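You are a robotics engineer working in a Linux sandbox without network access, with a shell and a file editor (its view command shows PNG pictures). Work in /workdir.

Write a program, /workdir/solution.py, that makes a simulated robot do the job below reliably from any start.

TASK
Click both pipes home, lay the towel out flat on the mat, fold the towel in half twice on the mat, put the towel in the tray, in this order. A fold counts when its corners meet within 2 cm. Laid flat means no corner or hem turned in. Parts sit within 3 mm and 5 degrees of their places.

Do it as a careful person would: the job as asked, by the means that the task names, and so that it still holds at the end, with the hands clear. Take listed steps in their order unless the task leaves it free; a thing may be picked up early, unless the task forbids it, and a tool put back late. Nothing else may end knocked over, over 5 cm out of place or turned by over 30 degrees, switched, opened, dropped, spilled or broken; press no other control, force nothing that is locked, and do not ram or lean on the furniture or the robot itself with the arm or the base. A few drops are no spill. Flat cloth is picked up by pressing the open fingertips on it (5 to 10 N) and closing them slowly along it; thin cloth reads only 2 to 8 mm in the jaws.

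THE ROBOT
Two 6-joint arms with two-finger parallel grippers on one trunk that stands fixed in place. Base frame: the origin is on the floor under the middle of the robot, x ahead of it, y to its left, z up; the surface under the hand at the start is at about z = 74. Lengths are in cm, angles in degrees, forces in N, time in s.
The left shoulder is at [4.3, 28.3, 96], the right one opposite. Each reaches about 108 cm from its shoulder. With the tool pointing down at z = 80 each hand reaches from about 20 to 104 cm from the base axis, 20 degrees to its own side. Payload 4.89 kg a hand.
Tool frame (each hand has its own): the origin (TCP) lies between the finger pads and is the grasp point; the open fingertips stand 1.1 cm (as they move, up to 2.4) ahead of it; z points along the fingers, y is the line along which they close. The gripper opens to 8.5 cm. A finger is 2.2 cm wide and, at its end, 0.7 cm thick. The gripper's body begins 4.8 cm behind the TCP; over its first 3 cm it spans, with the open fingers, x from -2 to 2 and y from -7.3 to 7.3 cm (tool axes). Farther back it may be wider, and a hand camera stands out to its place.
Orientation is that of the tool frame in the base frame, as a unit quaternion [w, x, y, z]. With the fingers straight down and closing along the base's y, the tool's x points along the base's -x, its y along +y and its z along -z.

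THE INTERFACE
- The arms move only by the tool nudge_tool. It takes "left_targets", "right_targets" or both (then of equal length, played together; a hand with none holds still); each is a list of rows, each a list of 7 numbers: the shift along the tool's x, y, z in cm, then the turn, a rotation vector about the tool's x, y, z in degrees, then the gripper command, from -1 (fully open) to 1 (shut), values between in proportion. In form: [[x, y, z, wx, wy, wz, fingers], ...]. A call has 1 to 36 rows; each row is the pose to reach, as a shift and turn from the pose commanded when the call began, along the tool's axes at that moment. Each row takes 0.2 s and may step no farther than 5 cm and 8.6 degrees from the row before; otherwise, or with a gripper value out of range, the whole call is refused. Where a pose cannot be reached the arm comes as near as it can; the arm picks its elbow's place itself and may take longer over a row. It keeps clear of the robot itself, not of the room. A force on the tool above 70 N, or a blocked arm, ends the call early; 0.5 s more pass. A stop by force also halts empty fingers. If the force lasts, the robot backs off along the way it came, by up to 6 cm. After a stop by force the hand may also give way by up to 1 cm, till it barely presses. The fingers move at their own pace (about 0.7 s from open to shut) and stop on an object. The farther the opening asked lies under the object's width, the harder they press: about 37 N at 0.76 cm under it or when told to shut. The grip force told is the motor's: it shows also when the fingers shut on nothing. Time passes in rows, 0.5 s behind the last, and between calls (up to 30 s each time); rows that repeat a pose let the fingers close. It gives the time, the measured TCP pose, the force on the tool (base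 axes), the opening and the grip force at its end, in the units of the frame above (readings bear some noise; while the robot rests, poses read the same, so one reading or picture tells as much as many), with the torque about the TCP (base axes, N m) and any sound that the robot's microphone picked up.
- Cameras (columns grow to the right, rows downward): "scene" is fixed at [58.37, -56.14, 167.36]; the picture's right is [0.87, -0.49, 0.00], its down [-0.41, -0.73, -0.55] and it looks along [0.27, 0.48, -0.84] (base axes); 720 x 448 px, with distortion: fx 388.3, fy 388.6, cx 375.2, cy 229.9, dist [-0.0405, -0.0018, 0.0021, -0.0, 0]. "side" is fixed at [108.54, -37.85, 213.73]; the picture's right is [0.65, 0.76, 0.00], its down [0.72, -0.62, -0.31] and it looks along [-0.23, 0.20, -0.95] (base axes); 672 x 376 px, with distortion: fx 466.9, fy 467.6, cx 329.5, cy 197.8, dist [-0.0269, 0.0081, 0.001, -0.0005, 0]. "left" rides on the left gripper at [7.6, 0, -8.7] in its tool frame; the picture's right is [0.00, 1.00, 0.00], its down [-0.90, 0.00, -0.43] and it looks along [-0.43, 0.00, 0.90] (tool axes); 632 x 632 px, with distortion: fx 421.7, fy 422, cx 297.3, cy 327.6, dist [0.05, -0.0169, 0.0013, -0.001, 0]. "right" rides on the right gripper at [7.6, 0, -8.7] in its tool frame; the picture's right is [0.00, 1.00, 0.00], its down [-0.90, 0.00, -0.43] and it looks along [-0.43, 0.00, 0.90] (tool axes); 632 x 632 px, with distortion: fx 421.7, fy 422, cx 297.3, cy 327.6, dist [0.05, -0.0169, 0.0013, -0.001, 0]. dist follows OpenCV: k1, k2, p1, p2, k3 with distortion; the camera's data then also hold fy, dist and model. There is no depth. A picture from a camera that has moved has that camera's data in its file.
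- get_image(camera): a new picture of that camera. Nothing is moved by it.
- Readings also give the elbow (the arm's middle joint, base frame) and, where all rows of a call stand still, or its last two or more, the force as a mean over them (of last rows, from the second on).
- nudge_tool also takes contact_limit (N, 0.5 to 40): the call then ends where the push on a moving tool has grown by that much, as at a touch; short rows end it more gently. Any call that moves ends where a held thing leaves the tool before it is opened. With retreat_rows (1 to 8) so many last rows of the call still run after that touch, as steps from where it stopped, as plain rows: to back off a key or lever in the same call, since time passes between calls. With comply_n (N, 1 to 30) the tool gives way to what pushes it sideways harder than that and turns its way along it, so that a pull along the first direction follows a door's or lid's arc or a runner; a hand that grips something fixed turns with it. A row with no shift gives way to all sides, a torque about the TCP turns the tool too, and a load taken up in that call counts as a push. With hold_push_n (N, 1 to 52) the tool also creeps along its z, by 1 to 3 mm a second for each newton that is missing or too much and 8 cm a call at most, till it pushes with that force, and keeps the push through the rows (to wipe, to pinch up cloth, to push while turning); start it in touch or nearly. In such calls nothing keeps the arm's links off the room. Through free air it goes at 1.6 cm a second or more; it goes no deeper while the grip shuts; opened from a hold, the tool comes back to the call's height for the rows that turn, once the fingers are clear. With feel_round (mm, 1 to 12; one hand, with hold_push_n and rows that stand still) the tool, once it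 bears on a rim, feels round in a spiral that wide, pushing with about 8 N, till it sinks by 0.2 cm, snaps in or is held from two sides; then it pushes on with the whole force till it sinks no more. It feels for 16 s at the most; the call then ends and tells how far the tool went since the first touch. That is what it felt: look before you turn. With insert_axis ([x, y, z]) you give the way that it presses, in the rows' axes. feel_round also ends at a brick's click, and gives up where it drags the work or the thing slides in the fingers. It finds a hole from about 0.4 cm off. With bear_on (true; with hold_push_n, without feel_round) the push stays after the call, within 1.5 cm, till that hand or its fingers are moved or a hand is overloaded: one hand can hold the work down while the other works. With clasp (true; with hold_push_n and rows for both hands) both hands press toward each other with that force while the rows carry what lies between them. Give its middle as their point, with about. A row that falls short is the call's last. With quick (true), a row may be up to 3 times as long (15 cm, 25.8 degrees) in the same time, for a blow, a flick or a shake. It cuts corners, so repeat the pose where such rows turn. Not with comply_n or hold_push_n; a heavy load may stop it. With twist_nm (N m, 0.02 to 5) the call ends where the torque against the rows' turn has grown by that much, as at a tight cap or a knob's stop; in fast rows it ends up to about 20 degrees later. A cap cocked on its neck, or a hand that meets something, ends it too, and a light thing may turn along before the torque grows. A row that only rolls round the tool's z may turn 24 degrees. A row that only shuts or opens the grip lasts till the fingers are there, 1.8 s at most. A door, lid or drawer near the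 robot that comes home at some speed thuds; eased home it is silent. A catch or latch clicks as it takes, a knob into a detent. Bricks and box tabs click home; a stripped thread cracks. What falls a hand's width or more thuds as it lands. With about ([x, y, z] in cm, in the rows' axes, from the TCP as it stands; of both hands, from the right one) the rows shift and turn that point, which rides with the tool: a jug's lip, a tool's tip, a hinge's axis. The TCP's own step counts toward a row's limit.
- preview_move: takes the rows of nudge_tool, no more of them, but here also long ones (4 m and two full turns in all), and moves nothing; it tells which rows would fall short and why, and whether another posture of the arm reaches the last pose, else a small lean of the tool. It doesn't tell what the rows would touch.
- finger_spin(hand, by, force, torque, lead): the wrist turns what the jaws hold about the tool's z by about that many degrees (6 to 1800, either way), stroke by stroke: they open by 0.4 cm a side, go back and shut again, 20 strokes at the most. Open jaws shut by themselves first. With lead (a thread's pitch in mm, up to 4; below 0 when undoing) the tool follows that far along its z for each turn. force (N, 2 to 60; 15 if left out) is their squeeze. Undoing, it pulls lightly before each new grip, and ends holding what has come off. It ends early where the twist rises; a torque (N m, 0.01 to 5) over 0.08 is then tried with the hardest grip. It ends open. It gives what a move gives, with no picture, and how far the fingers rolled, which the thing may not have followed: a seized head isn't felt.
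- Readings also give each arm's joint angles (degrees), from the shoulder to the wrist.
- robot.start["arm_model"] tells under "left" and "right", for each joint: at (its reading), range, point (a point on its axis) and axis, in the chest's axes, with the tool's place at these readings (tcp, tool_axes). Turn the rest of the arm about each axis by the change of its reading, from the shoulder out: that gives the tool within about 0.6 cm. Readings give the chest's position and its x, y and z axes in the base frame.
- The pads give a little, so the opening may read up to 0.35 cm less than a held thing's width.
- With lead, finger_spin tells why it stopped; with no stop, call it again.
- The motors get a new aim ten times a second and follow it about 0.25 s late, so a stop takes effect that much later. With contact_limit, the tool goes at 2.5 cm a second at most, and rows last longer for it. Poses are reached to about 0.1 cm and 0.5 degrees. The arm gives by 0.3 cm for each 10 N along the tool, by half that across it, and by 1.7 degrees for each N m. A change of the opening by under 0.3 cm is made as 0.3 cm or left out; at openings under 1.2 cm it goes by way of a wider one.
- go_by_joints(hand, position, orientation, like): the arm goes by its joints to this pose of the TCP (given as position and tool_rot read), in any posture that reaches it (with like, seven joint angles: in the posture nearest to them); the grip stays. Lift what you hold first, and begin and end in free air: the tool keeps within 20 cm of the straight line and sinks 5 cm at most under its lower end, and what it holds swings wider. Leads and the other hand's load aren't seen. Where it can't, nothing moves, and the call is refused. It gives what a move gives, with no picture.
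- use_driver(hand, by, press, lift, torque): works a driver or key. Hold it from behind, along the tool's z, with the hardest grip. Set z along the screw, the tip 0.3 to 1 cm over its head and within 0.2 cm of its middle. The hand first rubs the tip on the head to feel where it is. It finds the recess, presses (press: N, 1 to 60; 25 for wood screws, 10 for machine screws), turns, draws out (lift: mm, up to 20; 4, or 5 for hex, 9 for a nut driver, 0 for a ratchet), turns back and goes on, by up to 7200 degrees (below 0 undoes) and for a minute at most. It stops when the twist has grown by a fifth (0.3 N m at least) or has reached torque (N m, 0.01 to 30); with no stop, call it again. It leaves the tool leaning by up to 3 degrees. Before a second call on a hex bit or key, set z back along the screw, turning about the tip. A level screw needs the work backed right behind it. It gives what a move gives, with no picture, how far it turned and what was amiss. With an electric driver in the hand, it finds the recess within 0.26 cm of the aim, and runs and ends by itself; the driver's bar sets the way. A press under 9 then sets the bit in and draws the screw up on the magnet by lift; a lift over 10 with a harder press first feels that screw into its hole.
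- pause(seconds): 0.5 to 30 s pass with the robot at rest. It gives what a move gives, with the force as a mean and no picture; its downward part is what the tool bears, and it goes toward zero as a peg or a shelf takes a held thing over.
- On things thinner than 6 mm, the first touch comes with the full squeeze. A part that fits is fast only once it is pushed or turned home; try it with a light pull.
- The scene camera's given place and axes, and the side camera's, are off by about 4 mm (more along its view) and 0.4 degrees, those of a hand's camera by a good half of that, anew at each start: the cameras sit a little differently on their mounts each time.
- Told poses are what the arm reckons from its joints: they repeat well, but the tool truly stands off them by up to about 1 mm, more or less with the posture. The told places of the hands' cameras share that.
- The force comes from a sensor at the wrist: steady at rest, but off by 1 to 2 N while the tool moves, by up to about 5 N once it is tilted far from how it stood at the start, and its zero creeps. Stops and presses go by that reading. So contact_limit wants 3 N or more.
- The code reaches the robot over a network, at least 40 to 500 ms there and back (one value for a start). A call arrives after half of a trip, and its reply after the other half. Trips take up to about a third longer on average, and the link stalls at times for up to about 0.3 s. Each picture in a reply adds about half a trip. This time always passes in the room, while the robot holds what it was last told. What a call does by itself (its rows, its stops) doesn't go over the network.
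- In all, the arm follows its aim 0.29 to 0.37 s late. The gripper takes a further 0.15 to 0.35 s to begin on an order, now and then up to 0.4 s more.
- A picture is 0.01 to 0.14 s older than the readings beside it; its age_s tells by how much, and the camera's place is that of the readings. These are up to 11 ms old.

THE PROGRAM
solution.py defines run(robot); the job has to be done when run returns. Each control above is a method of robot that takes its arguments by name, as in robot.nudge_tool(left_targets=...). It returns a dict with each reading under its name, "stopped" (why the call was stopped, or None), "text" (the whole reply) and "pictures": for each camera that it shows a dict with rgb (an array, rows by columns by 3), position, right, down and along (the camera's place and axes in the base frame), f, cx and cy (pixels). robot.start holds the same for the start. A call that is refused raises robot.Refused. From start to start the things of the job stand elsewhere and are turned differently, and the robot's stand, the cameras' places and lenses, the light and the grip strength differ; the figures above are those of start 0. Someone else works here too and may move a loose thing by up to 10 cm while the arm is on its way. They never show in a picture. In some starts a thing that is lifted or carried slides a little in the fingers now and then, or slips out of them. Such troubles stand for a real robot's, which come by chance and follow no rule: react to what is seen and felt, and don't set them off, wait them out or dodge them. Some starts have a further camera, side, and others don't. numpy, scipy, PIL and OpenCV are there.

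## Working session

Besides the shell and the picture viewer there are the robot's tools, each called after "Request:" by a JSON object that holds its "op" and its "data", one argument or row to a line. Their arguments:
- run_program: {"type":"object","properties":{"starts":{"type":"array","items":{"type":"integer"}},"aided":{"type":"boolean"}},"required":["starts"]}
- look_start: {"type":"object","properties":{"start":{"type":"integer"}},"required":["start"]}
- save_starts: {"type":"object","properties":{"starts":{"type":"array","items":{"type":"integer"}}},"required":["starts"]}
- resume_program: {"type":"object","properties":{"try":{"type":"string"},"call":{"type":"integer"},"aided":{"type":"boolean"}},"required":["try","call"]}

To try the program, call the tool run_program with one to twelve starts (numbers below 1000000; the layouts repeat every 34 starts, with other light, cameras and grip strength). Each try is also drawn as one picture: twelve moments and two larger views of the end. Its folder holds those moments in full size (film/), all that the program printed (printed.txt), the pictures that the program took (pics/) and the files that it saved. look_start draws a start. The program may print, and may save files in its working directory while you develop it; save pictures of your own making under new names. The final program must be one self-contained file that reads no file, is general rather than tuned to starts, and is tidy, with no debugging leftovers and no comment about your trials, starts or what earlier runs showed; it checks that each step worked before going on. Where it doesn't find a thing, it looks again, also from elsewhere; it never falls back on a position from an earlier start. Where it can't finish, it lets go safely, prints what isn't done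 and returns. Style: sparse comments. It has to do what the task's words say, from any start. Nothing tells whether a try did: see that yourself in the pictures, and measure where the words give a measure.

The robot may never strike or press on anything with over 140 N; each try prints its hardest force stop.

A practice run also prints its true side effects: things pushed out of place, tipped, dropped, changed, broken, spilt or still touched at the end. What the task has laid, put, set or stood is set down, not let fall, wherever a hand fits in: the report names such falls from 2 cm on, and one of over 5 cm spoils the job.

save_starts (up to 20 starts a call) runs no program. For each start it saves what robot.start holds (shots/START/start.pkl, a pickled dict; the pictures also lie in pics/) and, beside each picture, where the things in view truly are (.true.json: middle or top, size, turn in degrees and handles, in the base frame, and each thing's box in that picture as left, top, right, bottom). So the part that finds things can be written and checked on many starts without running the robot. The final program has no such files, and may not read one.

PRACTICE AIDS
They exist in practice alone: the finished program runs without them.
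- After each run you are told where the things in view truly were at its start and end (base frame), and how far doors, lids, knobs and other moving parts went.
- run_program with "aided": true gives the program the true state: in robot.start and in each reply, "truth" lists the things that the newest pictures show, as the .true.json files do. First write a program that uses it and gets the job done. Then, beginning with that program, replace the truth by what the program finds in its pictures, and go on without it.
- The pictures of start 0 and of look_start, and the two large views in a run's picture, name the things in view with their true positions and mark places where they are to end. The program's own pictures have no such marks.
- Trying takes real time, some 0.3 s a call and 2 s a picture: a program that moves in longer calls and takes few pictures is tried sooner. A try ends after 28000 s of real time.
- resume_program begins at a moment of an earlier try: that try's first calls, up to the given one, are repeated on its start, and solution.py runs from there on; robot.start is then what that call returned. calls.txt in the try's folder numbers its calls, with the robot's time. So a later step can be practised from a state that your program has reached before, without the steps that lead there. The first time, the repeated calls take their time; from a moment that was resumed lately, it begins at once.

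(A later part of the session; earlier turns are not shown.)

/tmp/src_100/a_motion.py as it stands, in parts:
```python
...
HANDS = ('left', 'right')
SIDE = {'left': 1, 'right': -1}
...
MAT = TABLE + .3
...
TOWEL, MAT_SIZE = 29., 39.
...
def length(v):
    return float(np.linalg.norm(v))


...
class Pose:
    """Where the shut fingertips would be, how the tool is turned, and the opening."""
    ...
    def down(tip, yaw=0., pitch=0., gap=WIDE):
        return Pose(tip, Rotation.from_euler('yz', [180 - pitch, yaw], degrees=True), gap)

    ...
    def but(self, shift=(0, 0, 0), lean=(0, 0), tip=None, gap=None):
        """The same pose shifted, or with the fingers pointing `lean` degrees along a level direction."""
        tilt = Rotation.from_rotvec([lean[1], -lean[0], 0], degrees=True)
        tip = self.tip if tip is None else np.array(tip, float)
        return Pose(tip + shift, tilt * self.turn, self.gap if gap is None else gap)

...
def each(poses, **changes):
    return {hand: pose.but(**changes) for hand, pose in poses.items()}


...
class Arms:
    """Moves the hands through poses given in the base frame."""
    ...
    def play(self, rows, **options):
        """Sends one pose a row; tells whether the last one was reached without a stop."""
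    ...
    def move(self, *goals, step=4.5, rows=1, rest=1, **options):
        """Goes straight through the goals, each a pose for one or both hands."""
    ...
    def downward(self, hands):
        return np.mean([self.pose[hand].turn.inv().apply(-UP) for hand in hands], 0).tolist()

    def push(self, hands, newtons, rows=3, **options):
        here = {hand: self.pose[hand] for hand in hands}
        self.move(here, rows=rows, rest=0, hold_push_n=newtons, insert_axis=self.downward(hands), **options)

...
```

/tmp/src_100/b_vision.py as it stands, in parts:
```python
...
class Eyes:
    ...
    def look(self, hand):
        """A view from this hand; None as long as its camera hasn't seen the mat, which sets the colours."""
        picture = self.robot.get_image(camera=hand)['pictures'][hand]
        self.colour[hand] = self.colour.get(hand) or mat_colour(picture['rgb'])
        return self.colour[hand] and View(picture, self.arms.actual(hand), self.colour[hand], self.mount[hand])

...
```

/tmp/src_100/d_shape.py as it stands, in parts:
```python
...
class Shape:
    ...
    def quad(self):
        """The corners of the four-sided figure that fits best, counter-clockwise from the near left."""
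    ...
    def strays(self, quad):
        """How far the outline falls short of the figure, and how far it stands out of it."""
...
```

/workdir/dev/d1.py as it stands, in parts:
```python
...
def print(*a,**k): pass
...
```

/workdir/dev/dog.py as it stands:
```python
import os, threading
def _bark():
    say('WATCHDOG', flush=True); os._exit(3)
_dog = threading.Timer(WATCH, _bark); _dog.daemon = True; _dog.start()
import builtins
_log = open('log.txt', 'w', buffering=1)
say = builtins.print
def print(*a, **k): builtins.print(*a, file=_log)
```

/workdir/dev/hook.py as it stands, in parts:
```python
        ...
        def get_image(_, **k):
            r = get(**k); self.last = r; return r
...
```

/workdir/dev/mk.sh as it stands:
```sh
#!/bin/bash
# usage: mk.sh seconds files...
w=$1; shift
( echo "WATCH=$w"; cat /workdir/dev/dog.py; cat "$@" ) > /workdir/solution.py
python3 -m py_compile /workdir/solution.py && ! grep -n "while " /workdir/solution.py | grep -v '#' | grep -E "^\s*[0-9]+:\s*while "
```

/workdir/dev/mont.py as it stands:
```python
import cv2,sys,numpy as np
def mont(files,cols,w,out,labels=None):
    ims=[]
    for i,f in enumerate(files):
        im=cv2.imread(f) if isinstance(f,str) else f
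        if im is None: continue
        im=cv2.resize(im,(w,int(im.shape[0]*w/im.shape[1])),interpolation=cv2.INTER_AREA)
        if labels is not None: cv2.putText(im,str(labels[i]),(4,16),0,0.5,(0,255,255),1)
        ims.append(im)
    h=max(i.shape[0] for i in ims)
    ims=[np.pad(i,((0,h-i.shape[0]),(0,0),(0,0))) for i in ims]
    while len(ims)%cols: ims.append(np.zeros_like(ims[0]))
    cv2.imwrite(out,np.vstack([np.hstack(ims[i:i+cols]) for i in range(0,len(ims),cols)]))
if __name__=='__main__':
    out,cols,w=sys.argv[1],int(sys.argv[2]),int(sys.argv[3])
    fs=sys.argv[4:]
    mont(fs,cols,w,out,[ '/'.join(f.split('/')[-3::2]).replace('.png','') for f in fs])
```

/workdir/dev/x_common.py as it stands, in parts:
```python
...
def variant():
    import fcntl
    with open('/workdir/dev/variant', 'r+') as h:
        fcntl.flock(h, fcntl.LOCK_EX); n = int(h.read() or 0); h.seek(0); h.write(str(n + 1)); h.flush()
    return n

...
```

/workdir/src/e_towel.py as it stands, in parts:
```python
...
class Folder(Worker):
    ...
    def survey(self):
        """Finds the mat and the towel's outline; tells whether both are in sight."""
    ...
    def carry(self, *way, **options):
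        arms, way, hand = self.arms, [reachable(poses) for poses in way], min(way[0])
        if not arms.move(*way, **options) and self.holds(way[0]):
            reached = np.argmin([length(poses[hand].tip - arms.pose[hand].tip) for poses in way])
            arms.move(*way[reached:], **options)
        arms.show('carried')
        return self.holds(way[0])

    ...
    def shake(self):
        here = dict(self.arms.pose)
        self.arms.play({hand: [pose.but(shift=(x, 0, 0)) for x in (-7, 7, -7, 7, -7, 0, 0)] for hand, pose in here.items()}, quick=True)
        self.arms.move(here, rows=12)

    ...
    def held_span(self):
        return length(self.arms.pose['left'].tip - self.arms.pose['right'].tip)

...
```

View /workdir/dev/m.png

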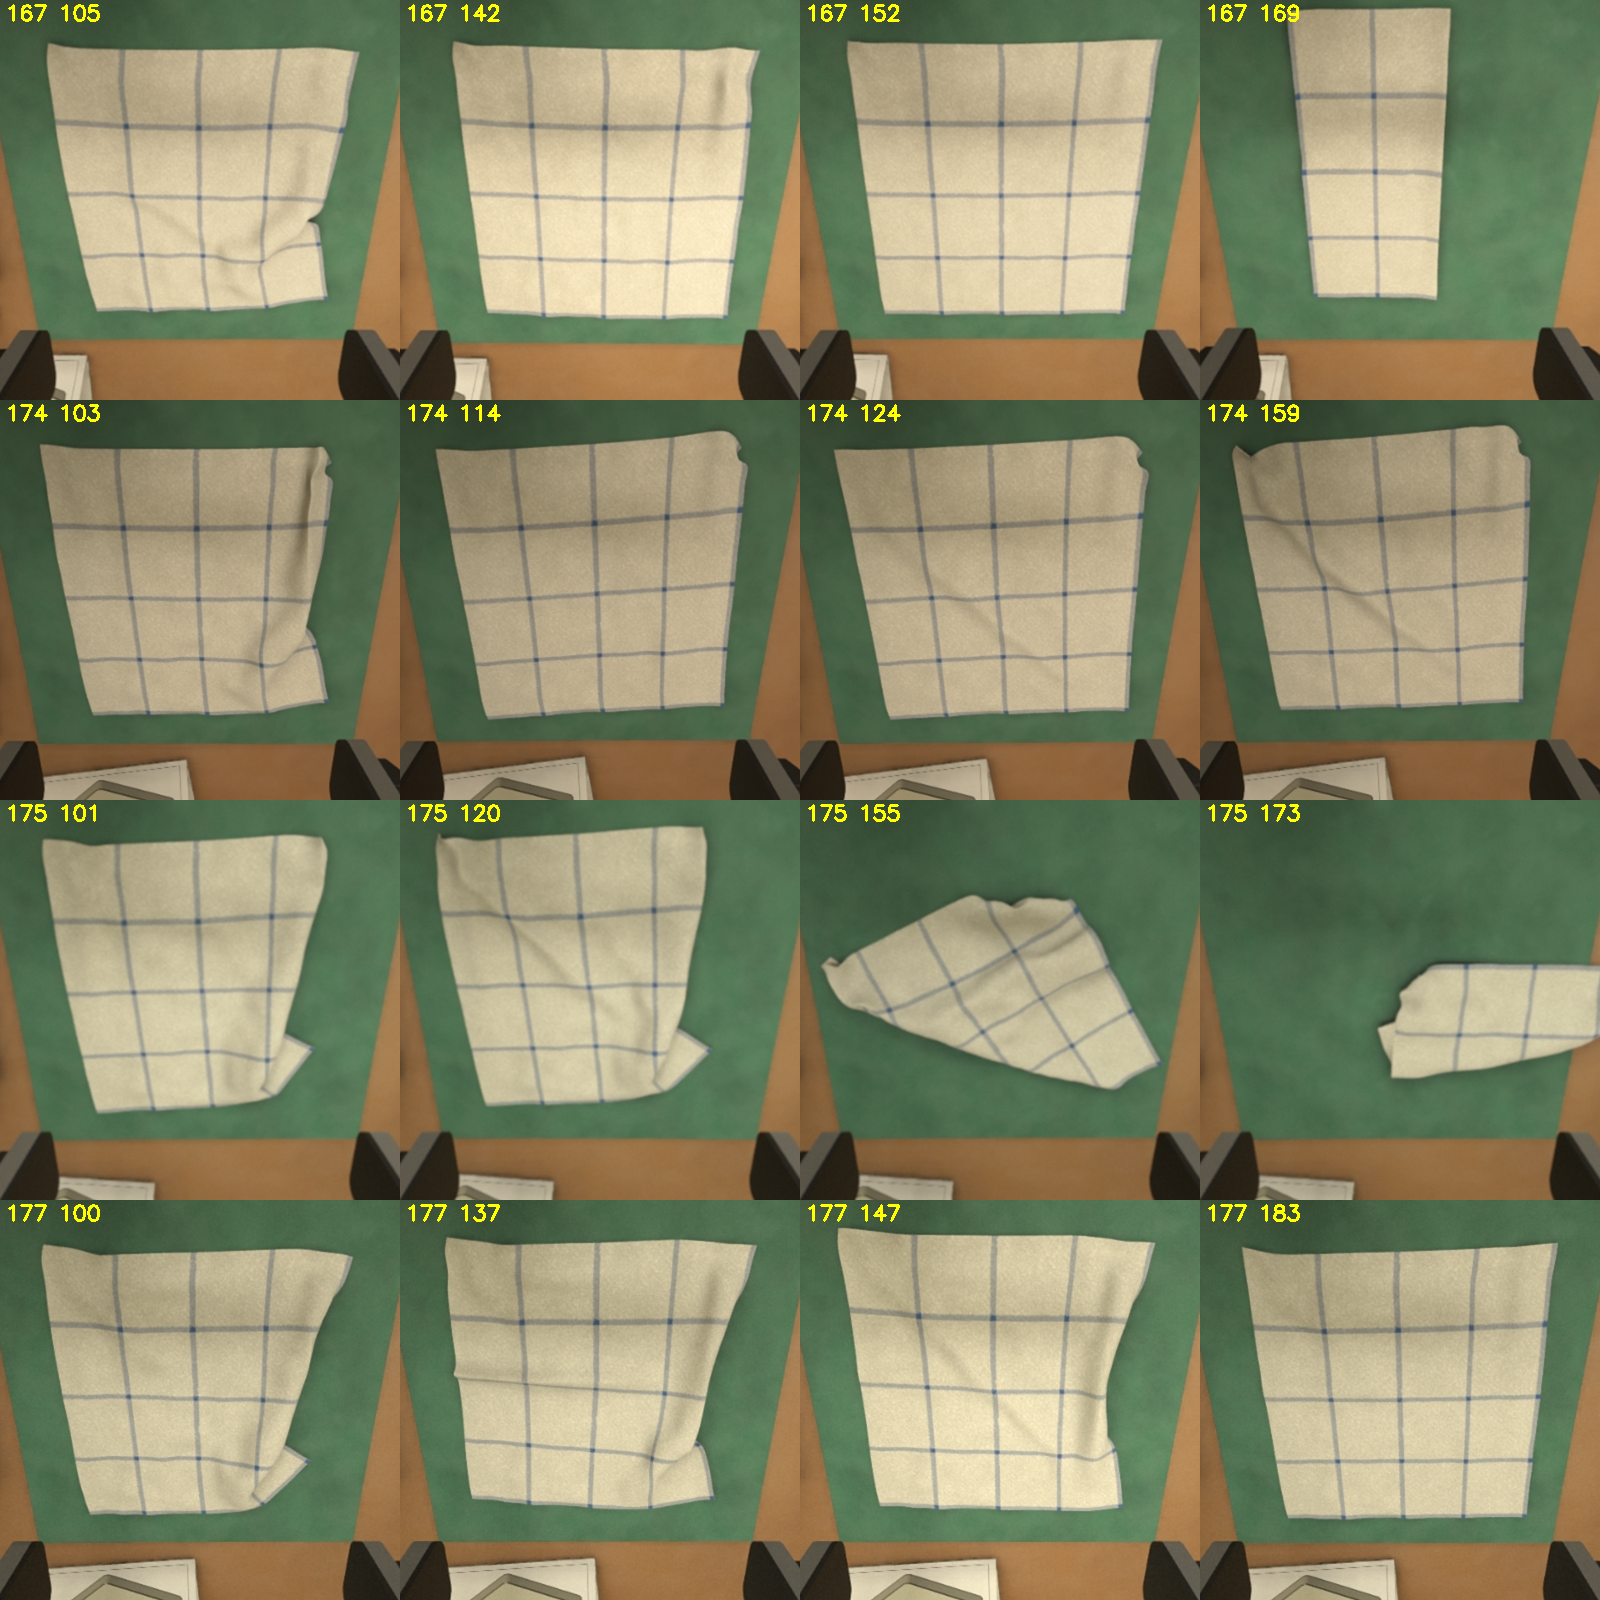

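```bash
cd /workdir && cat dev/x_common.py dev/x10.py; for s in 167 174 175 177; do echo == $s; grep -E "^carried|^span" runs/100_start$s/log.txt | head -4 | cut -c1-30| tr '\n' ' '; echo; awk '{print}' runs/100_start$s/calls.txt | sed -n 88,101p | cut -c1-110; done
```

```text
def setup(robot, name=None):
    arms = Arms(robot); eyes = Eyes(robot, arms)
    for l in open(f'/workdir/runs/{name}/log.txt') if name else []:
        if l.startswith('mount'): eyes.mount['right'] = np.array(l.split('[')[1].split(']')[0].split(), float)
    f = Folder(arms, eyes); f.basin = (np.array([73.1, -32.8]), 0.); f.mat = np.array([79., 1.7]); f.survey()
    return arms, eyes, f
def variant():
    import fcntl
    with open('/workdir/dev/variant', 'r+') as h:
        fcntl.flock(h, fcntl.LOCK_EX); n = int(h.read() or 0); h.seek(0); h.write(str(n + 1)); h.flush()
    return n

def fold2b(f, q, insets, depth=4.6, newtons=12, endlean=60, z=2.2, opening=3.5, pitch=(25, 0), bias=0.):
    """far -> near; insets: {hand: distance from the open (right) edge}"""
    arms = f.arms; gap = depth + .7
    near, far = q[:2].mean(0), q[2:].mean(0); way = unit(near - far); across = left_of(-way); mid = (near + far) / 2
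    width = length(q[3] - q[2]); R = length(far - near) / 2 - depth
    PT = dict(zip(HANDS, pitch))
    def at(c, rise, lean, gap=0):
        return {h: Pose.down(at_height(c + (i - width / 2) * across, MAT + rise), angle_of(-way) - 90 * SIDE[h], PT[h], gap).but(lean=lean * way) for h, i in insets.items()}
    P = at(far + (depth - gap / 2) * way, .1, 4, gap)
    print('spare', {h: round(spare_reach(h, p), 1) for h, p in P.items()})
    arms.move(reachable({h: p.but(shift=(0, 4 * SIDE[h], 13)) for h, p in P.items()}), reachable(each(P, shift=(0, 0, 6))))
    f.pinch(P, newtons, way, 4, at_height(2.5 * way, 3.5)); f.eyes.look('right')
    f.carry(at(mid - .35 * R * way, .72 * R, -5), step=1.8); f.eyes.look('right')
    f.carry(at(mid + .15 * R * way, .86 * R, -.4 * endlean), at(mid + .6 * R * way, .66 * R, -.75 * endlean), at(mid + (R - .8 + bias) * way, 4, -endlean), step=1.8); f.eyes.look('right')
    f.carry(at(mid + (R + bias) * way, z, -endlean), step=1.5)
    up = at_height(-way * np.cos(np.radians(endlean)), np.sin(np.radians(endlean)))
    arms.move({h: arms.pose[h].but(gap=opening, shift=(opening / 2 - .3) * up) for h in P}, rows=4, rest=2); f.eyes.look('right'); arms.show('open')
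    arms.move(*[{h: arms.pose[h].but(shift=at_height(a * way, r)) for h in P} for a, r in ((4, 1.5), (7, 6))], step=1.2, rest=0); f.eyes.look('right')

def fold1y(f, quad, x=83.8):
    left, right = (quad[0] + quad[3]) / 2, (quad[1] + quad[2]) / 2
    middle, angle, gap = (left + right) / 2, angle_of(left - right) - 90, 4
    poses = pair(middle, MAT + .1, angle, length(left - right) - 4, gap=gap)
    f.approach(quad, poses); f.pinch(poses, 7)
    span, leg = f.held_span(), (TOWEL - gap) / 2
    start = np.array([x, f.mat[1]])
    f.carry(pair(middle, MAT + leg + 3, angle, span), pair(start, MAT + leg + 3, 0, span, lean=28), step=2.2, rest=2)
    f.drag_down(start, 20, 0, span, (0, 0), leg, MAT, 42); f.let_go(1.5)

def fold2y(f, q, inset=6, depth=4.6, newtons=12, endlean=60, z=2.2, opening=3.5, bias=0., lean0=4, tilt=4, out=((4, 1.5), (7, 6)), looks=True):
    """left -> right with the right hand; inset from the open (far) edge"""
    arms = f.arms; gap = depth + .7; h = 'right'
    look = lambda: looks and f.eyes.look(h)
    src = q[3] + inset * unit(q[0] - q[3]); dst = q[2] + inset * unit(q[1] - q[2]); way = unit(dst - src); mid = (src + dst) / 2
    R = length(dst - src) / 2 - depth
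    first, last = angle_of(q[3] - q[0]), angle_of(q[2] - q[1])
    at = lambda c, rise, lean, yaw=last, gap=0: {h: Pose.down(at_height(c, MAT + rise), yaw, 0, gap).but(lean=lean * way)}
    P = at(src + (depth - gap / 2) * way, .1, lean0, first, gap)
    print('spare', {h: round(spare_reach(h, p), 1) for h, p in P.items()})
    arms.move(reachable(each(P, shift=(0, 0, 13))), reachable(each(P, shift=(0, 0, 6))))
    f.pinch(P, newtons, way, tilt, at_height(2.5 * way, 3.5))
    f.carry(at(mid - .35 * R * way, .72 * R, -5, first), step=1.8); look()
    f.carry(at(mid + .15 * R * way, .86 * R, -.4 * endlean), at(mid + .6 * R * way, .66 * R, -.75 * endlean), at(mid + (R - .8 + bias) * way, 4, -endlean), at(mid + (R + bias) * way, z, -endlean), step=1.8); look()
    up = at_height(-way * np.cos(np.radians(endlean)), np.sin(np.radians(endlean)))
    arms.move({h: arms.pose[h].but(gap=opening, shift=(opening / 2 - .3) * up)}, rows=4, rest=2); look(); arms.show('open')
    arms.move(*[{h: arms.pose[h].but(shift=at_height(a * way, r))} for a, r in out], step=1.2, rest=0); look()

def flip(f, h, hem, way, yaw, d, course, newtons, lift=(2.5, 3.5)):
    """course: (gap, lean) rows; the inner fingertip stays put"""
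    arms = f.arms; gap, lean0 = course[0]
    P = Pose.down(at_height(hem + (d - gap / 2) * way, MAT + .1), yaw, 0, gap).but(lean=lean0 * way)
    arms.move(reachable({h: P.raised(9)}), rest=0)
    f.press({h: P}, newtons)
    p = arms.pose[h]
    inner = lambda g, l: max(g, .5) / 2 * at_height(np.cos(np.radians(l)) * way, np.sin(np.radians(l)))
    rows = [p.but(gap=g, lean=(l - lean0) * way, shift=inner(gap, lean0) - inner(g, l)) for g, l in course[1:]]
    arms.play({h: rows}, hold_push_n=newtons, insert_axis=arms.downward([h]))
    arms.move({h: arms.pose[h].but(shift=at_height(lift[0] * way, lift[1]), gap=0)}, step=.9)
    arms.adopt(h); arms.show('lifted')

def ramp(*keys):
    rows = [keys[0]]
    for (g0, l0), (g1, l1) in zip(keys, keys[1:]):
        n = int(max(np.ceil(abs(g1 - g0) / .36), np.ceil(abs(l1 - l0) / 5), 1))
        rows += [(g0 + (g1 - g0) * (i + 1) / n, l0 + (l1 - l0) * (i + 1) / n) for i in range(n)]
    return rows + [(0, keys[-1][1])] * 3

def trial(f, d, course, newtons, inset=7):
    arms = f.arms; h = 'right'
    f.survey(); q = f.shape.quad()
    src = q[3] + inset * unit(q[0] - q[3]); dst = q[2] + inset * unit(q[1] - q[2]); way = unit(dst - src); yaw = angle_of(q[3] - q[0])
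    at = lambda s, rise, lean, gap=0: {h: Pose.down(at_height(src + s * way, MAT + rise), yaw, 0, gap).but(lean=lean * way)}
    flip(f, h, src, way, yaw, d, course, newtons)
    f.carry(at(11, 7.5, -10), step=1.8); f.eyes.look(h); print('src', src.round(1))
    f.carry(at(5, 4.5, 10), at(1.5, 1.5, 25), step=1.8); f.let_go(3.5, [h])

def truth(f, h='right'):
    f.eyes.look(h)
    return next((np.array(t['own_corners']) for t in f.eyes.last.get('truth', []) if t['name'] == 'towel'), None)

def stopflip(f, h, hem, way, yaw, d, stop, newtons, rise):
    arms = f.arms; gap = d + .7
    P = Pose.down(at_height(hem + (d - gap / 2) * way, MAT + .1), yaw, 0, gap).but(lean=4 * way)
    arms.move(reachable({h: P.raised(9)}), rest=0); f.press({h: P}, newtons); p = arms.pose[h]
    rows = [p.but(gap=g, lean=2 * (gap - g) / (gap - stop) * way, shift=at_height((gap - g) / 2 * way, 0)) for g in np.linspace(gap, stop, int((gap - stop) / .35) + 1)[1:]]
    arms.play({h: rows}, hold_push_n=newtons, insert_axis=arms.downward([h]))
    arms.move({h: arms.pose[h].raised(rise)}, rest=1)
    arms.move({h: arms.pose[h].but(gap=0)}, rest=0)
    arms.move({h: arms.pose[h].but(shift=at_height(2.5 * way, 3.5), gap=0)}, step=.9); arms.adopt(h)

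def cycle(f, name, grab, inset=7, release=False):
    arms = f.arms; h = 'right'
    f.survey(); q = f.measure(TOWEL, TOWEL / 2, 1.3)
    if q is None or q[3][1] > 20: print('# strip spoiled'); return False
    src = q[3] + inset * unit(q[0] - q[3]); dst = q[2] + inset * unit(q[1] - q[2]); way = unit(dst - src); yaw = angle_of(q[3] - q[0])
    L = length(dst - src)
    at = lambda s, rise, lean, gap=0: {h: Pose.down(at_height(src + s * way, MAT + rise), yaw, 0, gap).but(lean=lean * way)}
    grab(f, h, src, way, yaw)
    f.carry(at(11, 7.5, -10), step=1.8); C = truth(f)
    both = min(C[0, 2], C[3, 2]) > 78.5 and length(C[0] - C[3]) < 4.5
    if not both: print('#', name, 'MISS', C[0], C[3])
    else:
        f.carry(at(17.5, 9.3, -18), at(23, 7, -28), at(L - 3, 4.2, -35), at(L - 2.2, 3, -35), step=1.8); C = truth(f)
        if release:
            up = at_height(-way * .82, .57)
            arms.move({h: arms.pose[h].but(gap=3.5, shift=1.45 * up)}, rows=4, rest=2)
            arms.move(*[{h: arms.pose[h].but(shift=at_height(a * way, r))} for a, r in ((4, 1.5), (7, 6))], step=1.2, rest=0)
            f.survey(); C = truth(f); print('#', name, 'REL', (C[[2, 0, 3]] - C[1]).round(1).tolist()); return True
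        print('#', name, 'OK', (C[[2, 0, 3]] - C[1]).round(1).tolist(), 'w', arms.width(h))
        f.carry(at(23, 7, -28), at(17.5, 9.3, -18), at(11, 7.5, -5), step=2.5, rest=0)
    f.carry(at(6, 4.5, 10), at(2.6, 1.5, 25), step=1.8); f.let_go(4, [h])
    return True

def to_strip(robot):
    arms = Arms(robot); eyes = Eyes(robot, arms); f = Folder(arms, eyes); f.basin = (np.array([73.1, -32.8]), 0.)
    arms.lift_clear(100); arms.move(PARK); f.survey(); f.look_over(f.mat); f.survey()
    f.lay_out(0); f.survey(); q = f.smooth()
    q = q + 0
    fold1y(f, q)
    return f
def rep(f, tag):
    f.survey(); C = next((np.array(t['own_corners']) for t in f.eyes.last.get('truth', []) if t['name'] == 'towel'), None)
    q = f.shape.quad(); print('#R', tag, 'z', C[:, 2].max(), 'D', [round(length(C[i] - C[j]), 1) for i, j in ((0,1),(1,2),(2,3),(3,0),(0,2),(1,3))], np.round(f.shape.strays(q), 1), eyes_n(f))
def eyes_n(f): return f.arms.reply['clock']
def run(robot):
    Folder.PIN = variant() % 2
    arms = Arms(robot); eyes = Eyes(robot, arms); f = Folder(arms, eyes); f.basin = (np.array([73.1, -32.8]), 0.)
    arms.lift_clear(100); arms.move(PARK); f.survey()
    for i in range(2):
        f.lay_out(); f.put_down(); rep(f, f'P{Folder.PIN}')
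== 167
carried t 121.3   span 22.1 carried t 126.7   carried t 131.2 | l [67.51, 12 
88 147.7 s nudge_tool
89 149.2 s nudge_tool
90 150.5 s nudge_tool
91 154.5 s nudge_tool
92 155.8 s nudge_tool
93 159.1 s nudge_tool
94 159.2 s get_image
95 160.5 s nudge_tool
96 160.6 s get_image
97 161.9 s nudge_tool
98 163.4 s nudge_tool
99 164.7 s nudge_tool
100 168.3 s nudge_tool
101 169.6 s nudge_tool
== 174
carried t 123.3   span 22.1 carried t 128.7   carried t 133.3 | l [67.62, 12 
88 154.5 s nudge_tool
89 155.7 s nudge_tool
90 158.5 s nudge_tool
91 158.6 s get_image
92 162.3 s nudge_tool
93 164.6 s nudge_tool
94 166.6 s nudge_tool
95 167.9 s nudge_tool
96 169.7 s nudge_tool
97 171.1 s nudge_tool
98 172.4 s nudge_tool
99 175.4 s nudge_tool
100 175.5 s get_image
101 178.0 s nudge_tool
== 175
carried t 120.0   span 20.9 carried t 125.8   carried t 130.3 | l [67.5, 12. 
88 152.4 s nudge_tool
89 153.7 s nudge_tool
90 156.1 s nudge_tool
91 156.2 s get_image
92 157.3 s nudge_tool
93 159.0 s nudge_tool
94 160.0 s nudge_tool
95 160.9 s nudge_tool
96 163.5 s nudge_tool
97 163.6 s get_image
98 166.0 s nudge_tool
99 168.0 s nudge_tool
100 168.1 s get_image
101 169.4 s nudge_tool
== 177
carried t 119.3   span 20.9 carried t 124.2   carried t 128.7 | l [67.53, 12 
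88 157.7 s nudge_tool
89 160.2 s nudge_tool
90 160.2 s get_image
91 161.4 s nudge_tool
92 161.5 s get_image
93 162.9 s nudge_tool
94 164.5 s nudge_tool
95 165.8 s nudge_tool
96 173.3 s nudge_tool
97 174.6 s nudge_tool
98 178.3 s nudge_tool
99 180.3 s nudge_tool
100 181.5 s nudge_tool
101 183.7 s nudge_tool
```

```bash
cd /workdir && for s in 167 174 175 177; do echo "== $s $(awk '$2>118 && $2<129 {printf "%s:%s ", $1,$2}' runs/100_start$s/calls.txt)"; done
cat > dev/x11.py <<'E'
def rep(f, tag):
    f.survey(); C = next((np.array(t['own_corners']) for t in f.eyes.last.get('truth', []) if t['name'] == 'towel'), None)
    q = f.shape.quad(); print('#R', tag, 'z', C[:, 2].max(), 'D', [round(length(C[i] - C[j]), 1) for i, j in ((0,1),(1,2),(2,3),(3,0),(0,2),(1,3))], np.round(f.shape.strays(q), 1), f.arms.reply['clock'])
def snap(robot):
    for c in ('scene', 'side', 'left'):
        try: robot.get_image(camera=c)
        except Exception as e: print('no', c)
def run(robot):
    arms = Arms(robot); eyes = Eyes(robot, arms); f = Folder(arms, eyes); f.basin = (np.array([73.1, -32.8]), 0.); f.mat = np.array([79., 1.7])
    for h in HANDS: arms.pose[h] = arms.pose[h].but(gap=0)
    span = f.held_span() - .8; top = MAT + TOWEL + 5.5
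    def hang(x, z, pitch, span, y=0, inl=0, inr=0, lean=0):
        p = f.hang(x, z, pitch, span)
        return {'left': p['left'].but(shift=(0, y - inl, 0), lean=(0, lean)), 'right': p['right'].but(shift=(0, y + inr, 0))}
    snap(robot)
    L = 15
    f.carry(hang(19, top - .5, 35, span, 6, lean=L), hang(19, MAT + 32, 35, span, 6, lean=L), step=3, rest=3)
    snap(robot)
    f.carry(hang(13, MAT + 26, 30, span, 6, lean=L), hang(-5, MAT + 8.7, 25, span, 2, lean=L), step=2.5, rest=0)
    snap(robot)
    f.carry(hang(-10, MAT + 2.2, 25, span, 0, lean=L), hang(-11.5, MAT + 1.1, 25, span, 0, 1.2, .3, L), hang(-12, MAT + .6, 25, span, 0, 2.4, .6, L/2), step=1.5, rest=0)
    arms.move(hang(-12, MAT + .2, 25, span, 0, 3, .9), step=.5, rest=0, contact_limit=3)
    snap(robot)
    arms.push(HANDS, 5)
    extra = {'left': 2.7, 'right': .6}
    gaps = (1.3, 1.3, 1.65, 2, 2.35, 2.7, 3.05, 3.4)
    rows = {hand: [arms.pose[hand].but(gap=gap, shift=(0, SIDE[hand] * (gap * .55 + extra[hand] * i / 7), 0)) for i, gap in enumerate(gaps)] for hand in HANDS}
    arms.play(rows, hold_push_n=5, insert_axis=arms.downward(HANDS))
    arms.move(each(arms.pose, shift=(0, 0, 2)), step=.7, rest=0)
    rep(f, 'A')
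E
dev/mk.sh 600 src/[a-y]_*.py dev/hook.py dev/x_common.py dev/x11.py
```

```text
== 167 74:121.3 75:123.8 76:126.7 
== 174 71:119.1 72:123.3 73:125.8 74:128.7 
== 175 71:120.0 72:122.1 73:125.8 
== 177 70:119.3 71:121.3 72:124.2 73:128.7 
```

Request:
{"op": "resume_program", "data": {
  "try": "100_start175",
  "call": 72,
  "aided": true
}}

```text
start 175: the program ran to its end; ended at 143 s after 22 calls; force stops 0; side effects: none; picture: runs/101_start175/film.png
truly, at the start (base frame, cm): overflow pipe middle [94.8, -26.8, 76.6], turned 176.0 degrees; overflow pipe middle [94.4, -33.8, 76.6], turned 176.0 degrees; towel middle [77.6, 34.7, 75.7], its own corners [[74.4, 43.0, 74.1], [81.9, 38.4, 74.1], [79.9, 20.9, 74.5], [66.4, 36.4, 74.2]], 32% lying open; mat top [79.0, 1.7, 74.3], turned -90.0 degrees; wet tray top [73.2, -32.8, 74.4], turned -90.0 degrees; tray middle [76.0, -32.8, 75.4], turned -90.0 degrees
truly, at the end (base frame, cm): overflow pipe middle [87.1, -27.8, 76.4], turned 176.0 degrees; overflow pipe middle [87.1, -37.8, 76.4], turned 176.0 degrees; towel middle [79.1, 2.7, 74.7], its own corners [[90.0, 18.4, 74.8], [93.9, -9.3, 74.4], [64.9, -12.4, 74.4], [66.1, 15.6, 74.4]], 88% lying open; mat top [79.0, 1.7, 74.3], turned -90.0 degrees; wet tray top [73.2, -32.8, 74.4], turned -90.0 degrees
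```

Request:
{"op": "resume_program", "data": {
  "try": "100_start174",
  "call": 73,
  "aided": true
}}

```text
start 174: the program ran to its end; ended at 148 s after 22 calls; force stops 0; side effects: none; picture: runs/102_start174/film.png
truly, at the start (base frame, cm): overflow pipe middle [94.6, -25.7, 76.6], turned 178.0 degrees; overflow pipe middle [94.4, -32.7, 76.6], turned 178.0 degrees; towel middle [77.6, 34.7, 75.7], its own corners [[74.4, 43.0, 74.1], [81.9, 38.4, 74.1], [79.9, 20.9, 74.5], [66.4, 36.3, 74.2]], 32% lying open; mat top [79.0, 1.7, 74.3], turned -90.0 degrees; wet tray top [73.1, -32.8, 74.4], turned -90.0 degrees; tray middle [76.0, -32.8, 75.4], turned -90.0 degrees; pipe holder middle [94.5, -29.2, 74.8], turned -92.0 degrees
truly, at the end (base frame, cm): overflow pipe middle [87.1, -28.0, 76.4], turned 178.0 degrees; overflow pipe middle [87.0, -38.0, 76.4], turned 178.0 degrees; towel middle [78.2, 2.0, 74.5], its own corners [[91.8, 18.2, 74.7], [93.5, -10.0, 74.4], [64.5, -13.6, 74.4], [62.9, 14.8, 74.6]], 96% lying open; mat top [79.0, 1.7, 74.3], turned -90.0 degrees; wet tray top [73.2, -32.9, 74.4], turned -90.0 degrees
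```

```bash
cd /workdir; grep -hE "#R|NOT ARR|TEXT" runs/101_start175/log.txt runs/102_start174/log.txt | cut -c1-250; ls runs/101_start175/pics runs/102_start174/pics | grep png | tr '\n' ' '; python3 dev/mont.py dev/m.png 5 380 $(ls runs/101_start175/pics/*.png | grep -v 000_ | grep -v side) $(ls runs/102_start174/pics/*.png | grep -v 000_| grep -v side)
```

```text
#R A z 74.8 D [28.0, 29.2, 28.0, 24.1, 39.7, 37.3] [1.4 3.7] 142.9
#R A z 74.7 D [28.3, 29.2, 28.4, 29.1, 41.9, 39.4] [0.7 0.8] 147.8
092_scene.png 093_side.png 094_left.png 096_scene.png 097_side.png 098_left.png 100_scene.png 101_side.png 102_left.png 105_scene.png 106_side.png 107_left.png 114_right.png 094_scene.png 095_side.png 096_left.png 098_scene.png 099_side.png 100_left.png 102_scene.png 103_side.png 104_left.png 107_scene.png 108_side.png 109_left.png 116_right.png 
```

View /workdir/dev/m.png

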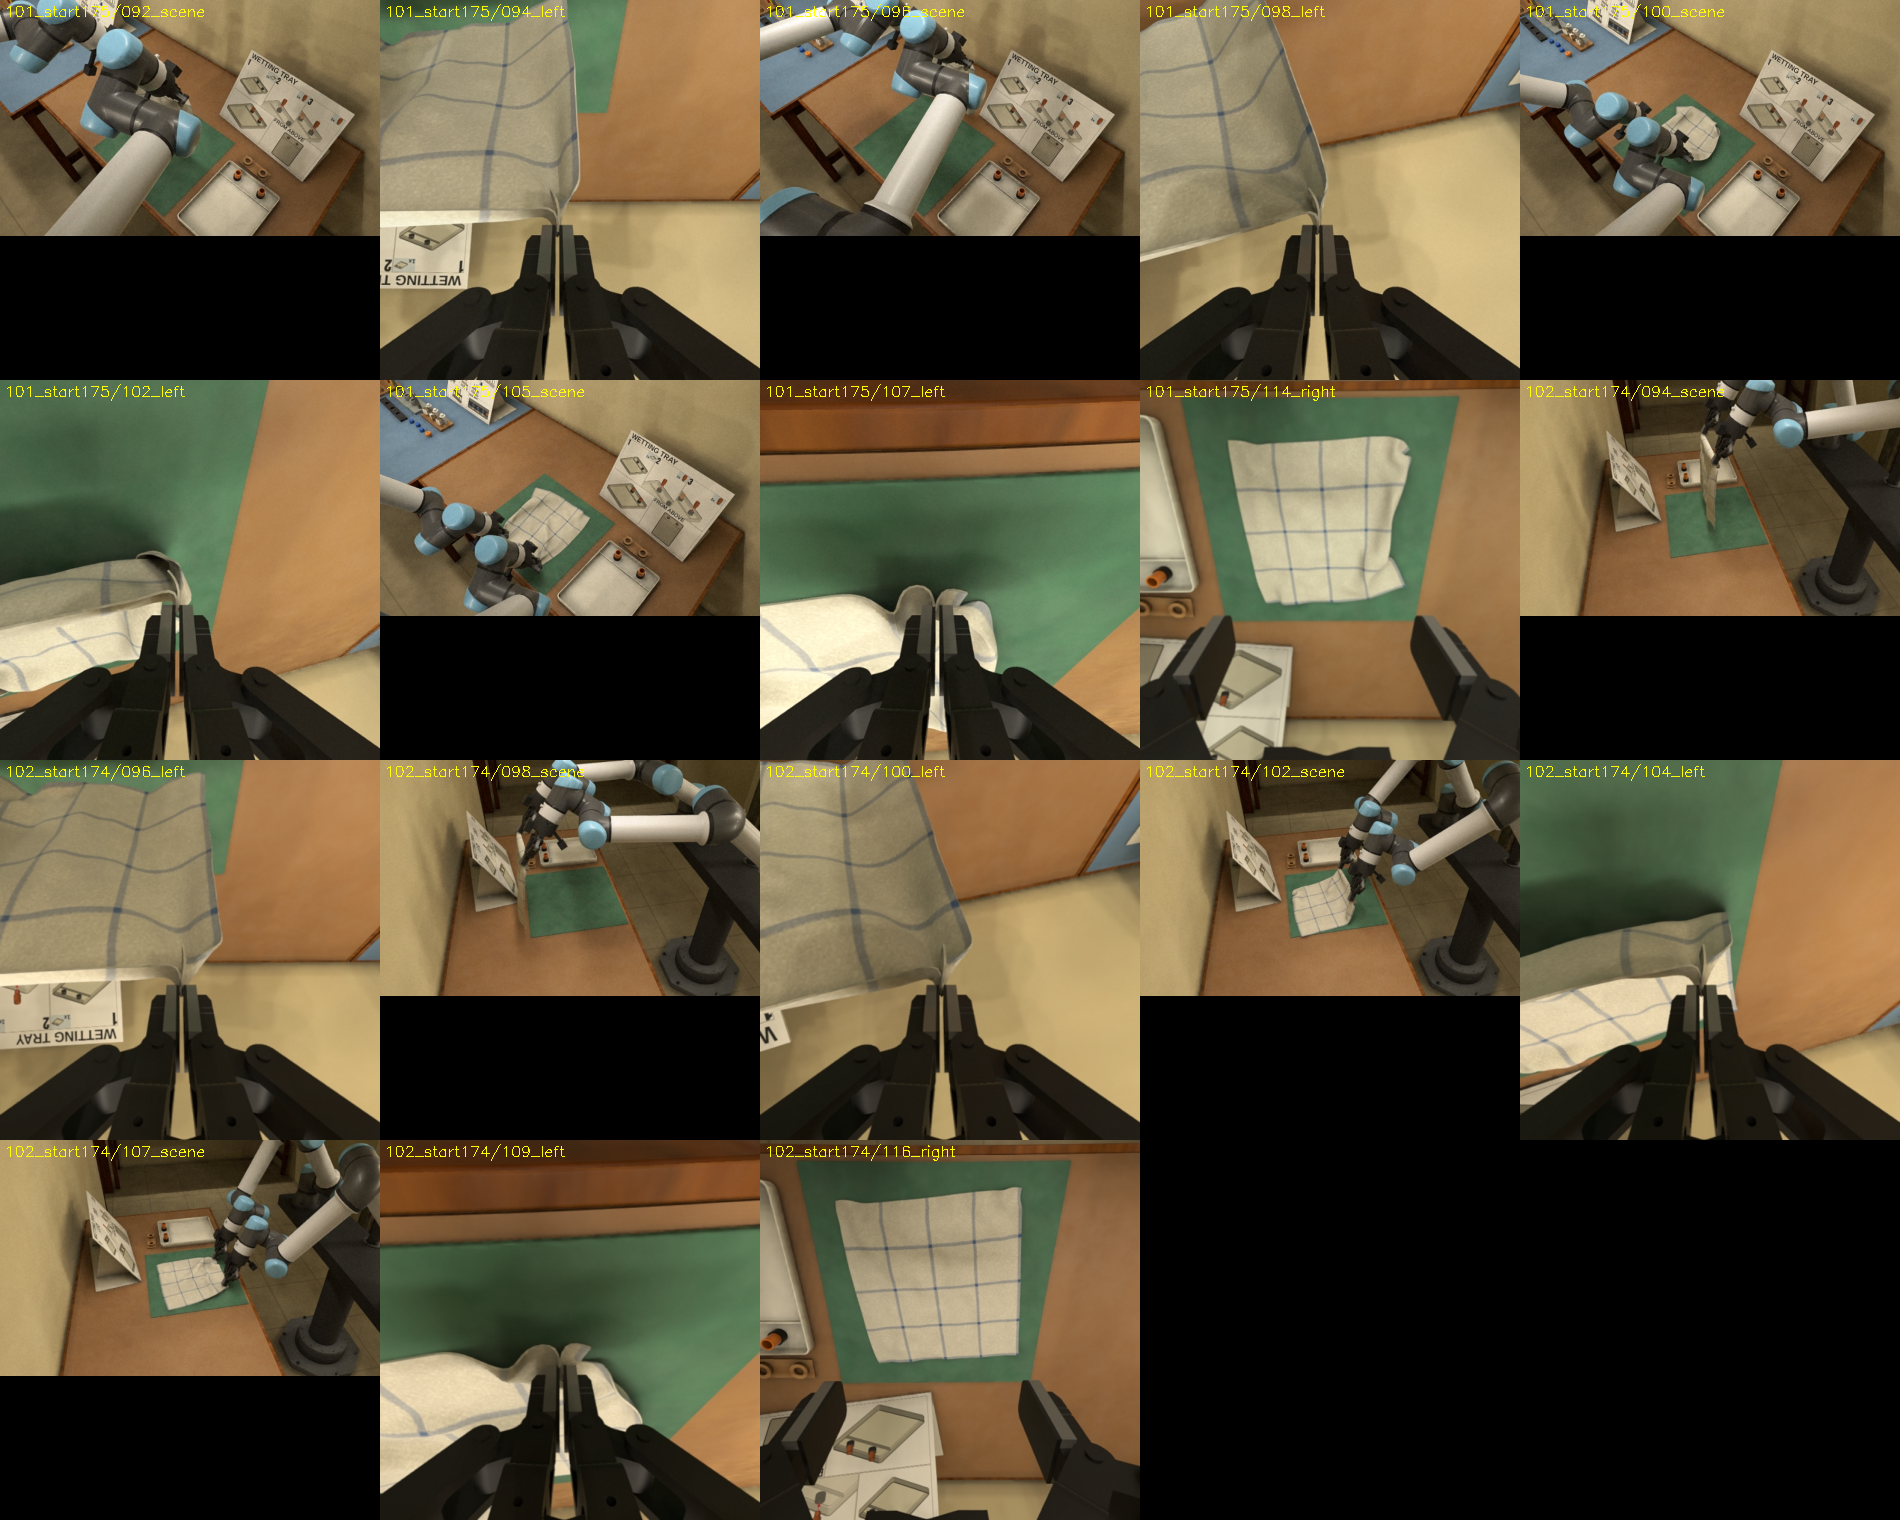

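```bash
cd /workdir && cat > dev/x11.py <<'E'
def rep(f, tag):
    f.survey(); C = next((np.array(t['own_corners']) for t in f.eyes.last.get('truth', []) if t['name'] == 'towel'), None)
    q = f.shape.quad(); print('#R', tag, 'z', C[:, 2].max(), 'D', [round(length(C[i] - C[j]), 1) for i, j in ((0,1),(1,2),(2,3),(3,0),(0,2),(1,3))], np.round(f.shape.strays(q), 1), f.arms.reply['clock'])
VAR = [dict(L=15, yaw=-35, lat=4, conv=2), dict(L=15, yaw=35, lat=4, conv=2), dict(L=25, yaw=0, lat=9, conv=2), dict(L=15, yaw=0, lat=4, conv=2, shake=1)]
def run(robot):
    v = VAR[variant() % len(VAR)]
    arms = Arms(robot); eyes = Eyes(robot, arms); f = Folder(arms, eyes); f.basin = (np.array([73.1, -32.8]), 0.); f.mat = np.array([79., 1.7])
    for h in HANDS: arms.pose[h] = arms.pose[h].but(gap=0)
    span = f.held_span() - .8; top = MAT + TOWEL + 5.5
    def hang(x, z, pitch, y=0, inl=0, inr=0, k=1):
        p = f.hang(x, z, pitch, span)
        left = Pose.down(p['left'].tip, k * v['yaw'], pitch, 0)
        return {'left': left.but(shift=(0, y - inl, 0), lean=(0, k * v['L'])), 'right': p['right'].but(shift=(0, y + inr, 0))}
    lat, c = v['lat'], v['conv']
    if v.get('shake'): f.carry(hang(1, top, 30)); f.shake()
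    f.carry(hang(19, top - .5, 35, lat), hang(19, MAT + 32, 35, lat), step=3, rest=3)
    eyes.look('left')
    f.carry(hang(13, MAT + 26, 30, lat), hang(-5, MAT + 8.7, 25, lat / 3), hang(-10, MAT + 2.2, 25, 0), hang(-11.5, MAT + 1.1, 25, 0, .4 * c, .3), hang(-12, MAT + .6, 25, 0, .8 * c, .6, .5), step=2.2, rest=0)
    arms.move(hang(-12, MAT + .2, 25, 0, c, .6, 0), step=.5, rest=0, contact_limit=3)
    eyes.look('left')
    arms.push(HANDS, 5)
    extra = {'left': c - .3, 'right': .3}
    gaps = (1.3, 1.3, 1.65, 2, 2.35, 2.7, 3.05, 3.4)
    rows = {hand: [arms.pose[hand].but(gap=gap, shift=(0, SIDE[hand] * (gap * .55 + extra[hand] * i / 7), 0)) for i, gap in enumerate(gaps)] for hand in HANDS}
    arms.play(rows, hold_push_n=5, insert_axis=arms.downward(HANDS))
    arms.move(each(arms.pose, shift=(0, 0, 2)), step=.7, rest=0)
    rep(f, str(v))
E
echo -n 0 > dev/variant; dev/mk.sh 600 src/[a-y]_*.py dev/hook.py dev/x_common.py dev/x11.py
```

```text
(no output)
```

Request:
{"op": "resume_program", "data": {
  "try": "100_start175",
  "call": 72,
  "aided": true
}}

```text
start 175: the program ran to its end; ended at 141 s after 11 calls; force stops 0; side effects: none; picture: runs/103_start175/film.png
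truly, at the start (base frame, cm): overflow pipe middle [94.8, -26.8, 76.6], turned 176.0 degrees; overflow pipe middle [94.4, -33.8, 76.6], turned 176.0 degrees; towel middle [77.6, 34.7, 75.7], its own corners [[74.4, 43.0, 74.1], [81.9, 38.4, 74.1], [79.9, 20.9, 74.5], [66.4, 36.4, 74.2]], 32% lying open; mat top [79.0, 1.7, 74.3], turned -90.0 degrees; wet tray top [73.2, -32.8, 74.4], turned -90.0 degrees; tray middle [76.0, -32.8, 75.4], turned -90.0 degrees
truly, at the end (base frame, cm): overflow pipe middle [87.1, -27.8, 76.4], turned 176.0 degrees; overflow pipe middle [87.1, -37.8, 76.4], turned 176.0 degrees; towel middle [78.7, 2.5, 74.9], its own corners [[87.6, 17.3, 74.7], [89.8, -4.4, 74.9], [64.8, -12.5, 74.4], [66.3, 15.7, 74.4]], 79% lying open; mat top [79.0, 1.7, 74.3], turned -90.0 degrees; wet tray top [73.2, -32.8, 74.4], turned -90.0 degrees
```

Request:
{"op": "resume_program", "data": {
  "try": "100_start175",
  "call": 72,
  "aided": true
}}

```text
start 175: the program ran to its end; ended at 156 s after 15 calls; force stops 0; side effects: none; picture: runs/104_start175/film.png
truly, at the start (base frame, cm): overflow pipe middle [94.8, -26.8, 76.6], turned 176.0 degrees; overflow pipe middle [94.4, -33.8, 76.6], turned 176.0 degrees; towel middle [77.6, 34.7, 75.7], its own corners [[74.4, 43.0, 74.1], [81.9, 38.4, 74.1], [79.9, 20.9, 74.5], [66.4, 36.4, 74.2]], 32% lying open; mat top [79.0, 1.7, 74.3], turned -90.0 degrees; wet tray top [73.2, -32.8, 74.4], turned -90.0 degrees; tray middle [76.0, -32.8, 75.4], turned -90.0 degrees
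truly, at the end (base frame, cm): overflow pipe middle [87.1, -27.8, 76.4], turned 176.0 degrees; overflow pipe middle [87.1, -37.8, 76.4], turned 176.0 degrees; towel middle [79.3, 2.2, 74.8], its own corners [[90.5, 16.7, 74.7], [91.4, -11.9, 74.5], [66.3, -12.0, 74.4], [66.9, 11.6, 74.4]], 82% lying open; mat top [79.0, 1.7, 74.3], turned -90.0 degrees; wet tray top [73.2, -32.8, 74.4], turned -90.0 degrees
```

Request:
{"op": "resume_program", "data": {
  "try": "100_start175",
  "call": 72,
  "aided": true
}}

```text
start 175: the program ran to its end; ended at 141 s after 11 calls; force stops 0; side effects: none; picture: runs/105_start175/film.png
truly, at the start (base frame, cm): overflow pipe middle [94.8, -26.8, 76.6], turned 176.0 degrees; overflow pipe middle [94.4, -33.8, 76.6], turned 176.0 degrees; towel middle [77.6, 34.7, 75.7], its own corners [[74.4, 43.0, 74.1], [81.9, 38.4, 74.1], [79.9, 20.9, 74.5], [66.4, 36.4, 74.2]], 32% lying open; mat top [79.0, 1.7, 74.3], turned -90.0 degrees; wet tray top [73.2, -32.8, 74.4], turned -90.0 degrees; tray middle [76.0, -32.8, 75.4], turned -90.0 degrees
truly, at the end (base frame, cm): overflow pipe middle [87.1, -27.8, 76.4], turned 176.0 degrees; overflow pipe middle [87.1, -37.8, 76.4], turned 176.0 degrees; towel middle [78.7, 3.0, 74.8], its own corners [[87.0, 18.6, 74.8], [94.0, -8.7, 74.8], [65.1, -12.1, 74.4], [65.5, 15.6, 74.4]], 86% lying open; mat top [79.0, 1.7, 74.3], turned -90.0 degrees; wet tray top [73.2, -32.8, 74.4], turned -90.0 degrees
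```

Request:
{"op": "resume_program", "data": {
  "try": "100_start175",
  "call": 72,
  "aided": true
}}

```text
start 175: the program ran to its end; ended at 149 s after 14 calls; force stops 0; side effects: none; picture: runs/106_start175/film.png
truly, at the start (base frame, cm): overflow pipe middle [94.8, -26.8, 76.6], turned 176.0 degrees; overflow pipe middle [94.4, -33.8, 76.6], turned 176.0 degrees; towel middle [77.6, 34.7, 75.7], its own corners [[74.4, 43.0, 74.1], [81.9, 38.4, 74.1], [79.9, 20.9, 74.5], [66.4, 36.4, 74.2]], 32% lying open; mat top [79.0, 1.7, 74.3], turned -90.0 degrees; wet tray top [73.2, -32.8, 74.4], turned -90.0 degrees; tray middle [76.0, -32.8, 75.4], turned -90.0 degrees
truly, at the end (base frame, cm): overflow pipe middle [87.1, -27.8, 76.4], turned 176.0 degrees; overflow pipe middle [87.1, -37.8, 76.4], turned 176.0 degrees; towel middle [79.1, 2.2, 74.6], its own corners [[88.5, 17.2, 74.9], [94.1, -10.8, 74.5], [64.9, -12.6, 74.4], [67.3, 14.7, 74.4]], 86% lying open; mat top [79.0, 1.7, 74.3], turned -90.0 degrees; wet tray top [73.2, -32.8, 74.4], turned -90.0 degrees
```

```bash
cd /workdir; grep -hE "#R|NOT ARR|TEXT" runs/10[3-6]_start175/log.txt | cut -c1-250; python3 dev/mont.py dev/m.png 6 300 $(ls runs/10[3-6]_start175/pics/*.png | grep -v 000_ | grep -v side)
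```

```text
#R {'L': 15, 'yaw': -35, 'lat': 4, 'conv': 2} z 74.9 D [21.8, 26.3, 28.2, 21.4, 37.5, 30.9] [2.8 2.8] 141.0
   NOT ARRIVED 124.1 stopped in row 7 (left hand): the arm was blocked (arm near the other arm); the commanded pose is now the measured one {'left': [-4.2, -0.8, 2.0], 'right': [-4.1, -1.2, 2.1]}
   NOT ARRIVED 126.1 None {'left': [-1.6, -0.2, 2.0], 'right': [-0.8, -0.2, 2.0]}
   TEXT clock: 126.1 | left_position: [94.97, 14.82, 109.93] | left_tool_rot: [0.378, -0.247, 0.879, 0.152] | left_wrist_force: [-0.3, 0.6, -1.1] | left_ft_torque: [0.04, -0.06, -0.11] | left_width: 0.15 | left_grasp_force: 37.6 | left_joint angles: 
   NOT ARRIVED 127.1 None {'left': [28.8, 5.4, 32.4], 'right': [30.2, 3.2, 33.4]}
   TEXT clock: 127.1 | left_position: [94.47, 14.84, 108.91] | left_tool_rot: [0.366, -0.249, 0.882, 0.158] | left_wrist_force: [-0.1, 0.1, -0.7] | left_ft_torque: [0.05, -0.02, -0.04] | left_width: 0.15 | left_grasp_force: 37.9 | left_joint angles: 
   NOT ARRIVED 127.9 None {'left': [28.5, 5.4, 31.9], 'right': [29.7, 3.1, 32.8]}
   TEXT clock: 127.9 | left_position: [94.13, 14.86, 108.42] | left_tool_rot: [0.36, -0.252, 0.884, 0.161] | left_wrist_force: [0.8, 0.8, -0.4] | left_ft_torque: [-0.03, 0.1, -0.04] | left_width: 0.15 | left_grasp_force: 37.8 | left_joint angles: [18
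#R {'L': 15, 'yaw': 35, 'lat': 4, 'conv': 2} z 74.7 D [28.6, 25.1, 23.6, 24.1, 37.5, 33.9] [2.5 1.6] 156.0
#R {'L': 25, 'yaw': 0, 'lat': 9, 'conv': 2} z 74.8 D [28.2, 29.1, 27.7, 21.7, 37.7, 37.5] [2.3 2.4] 140.9
#R {'L': 15, 'yaw': 0, 'lat': 4, 'conv': 2, 'shake': 1} z 74.9 D [28.6, 29.3, 27.4, 21.4, 38.0, 37.0] [2.  2.3] 149.1
```

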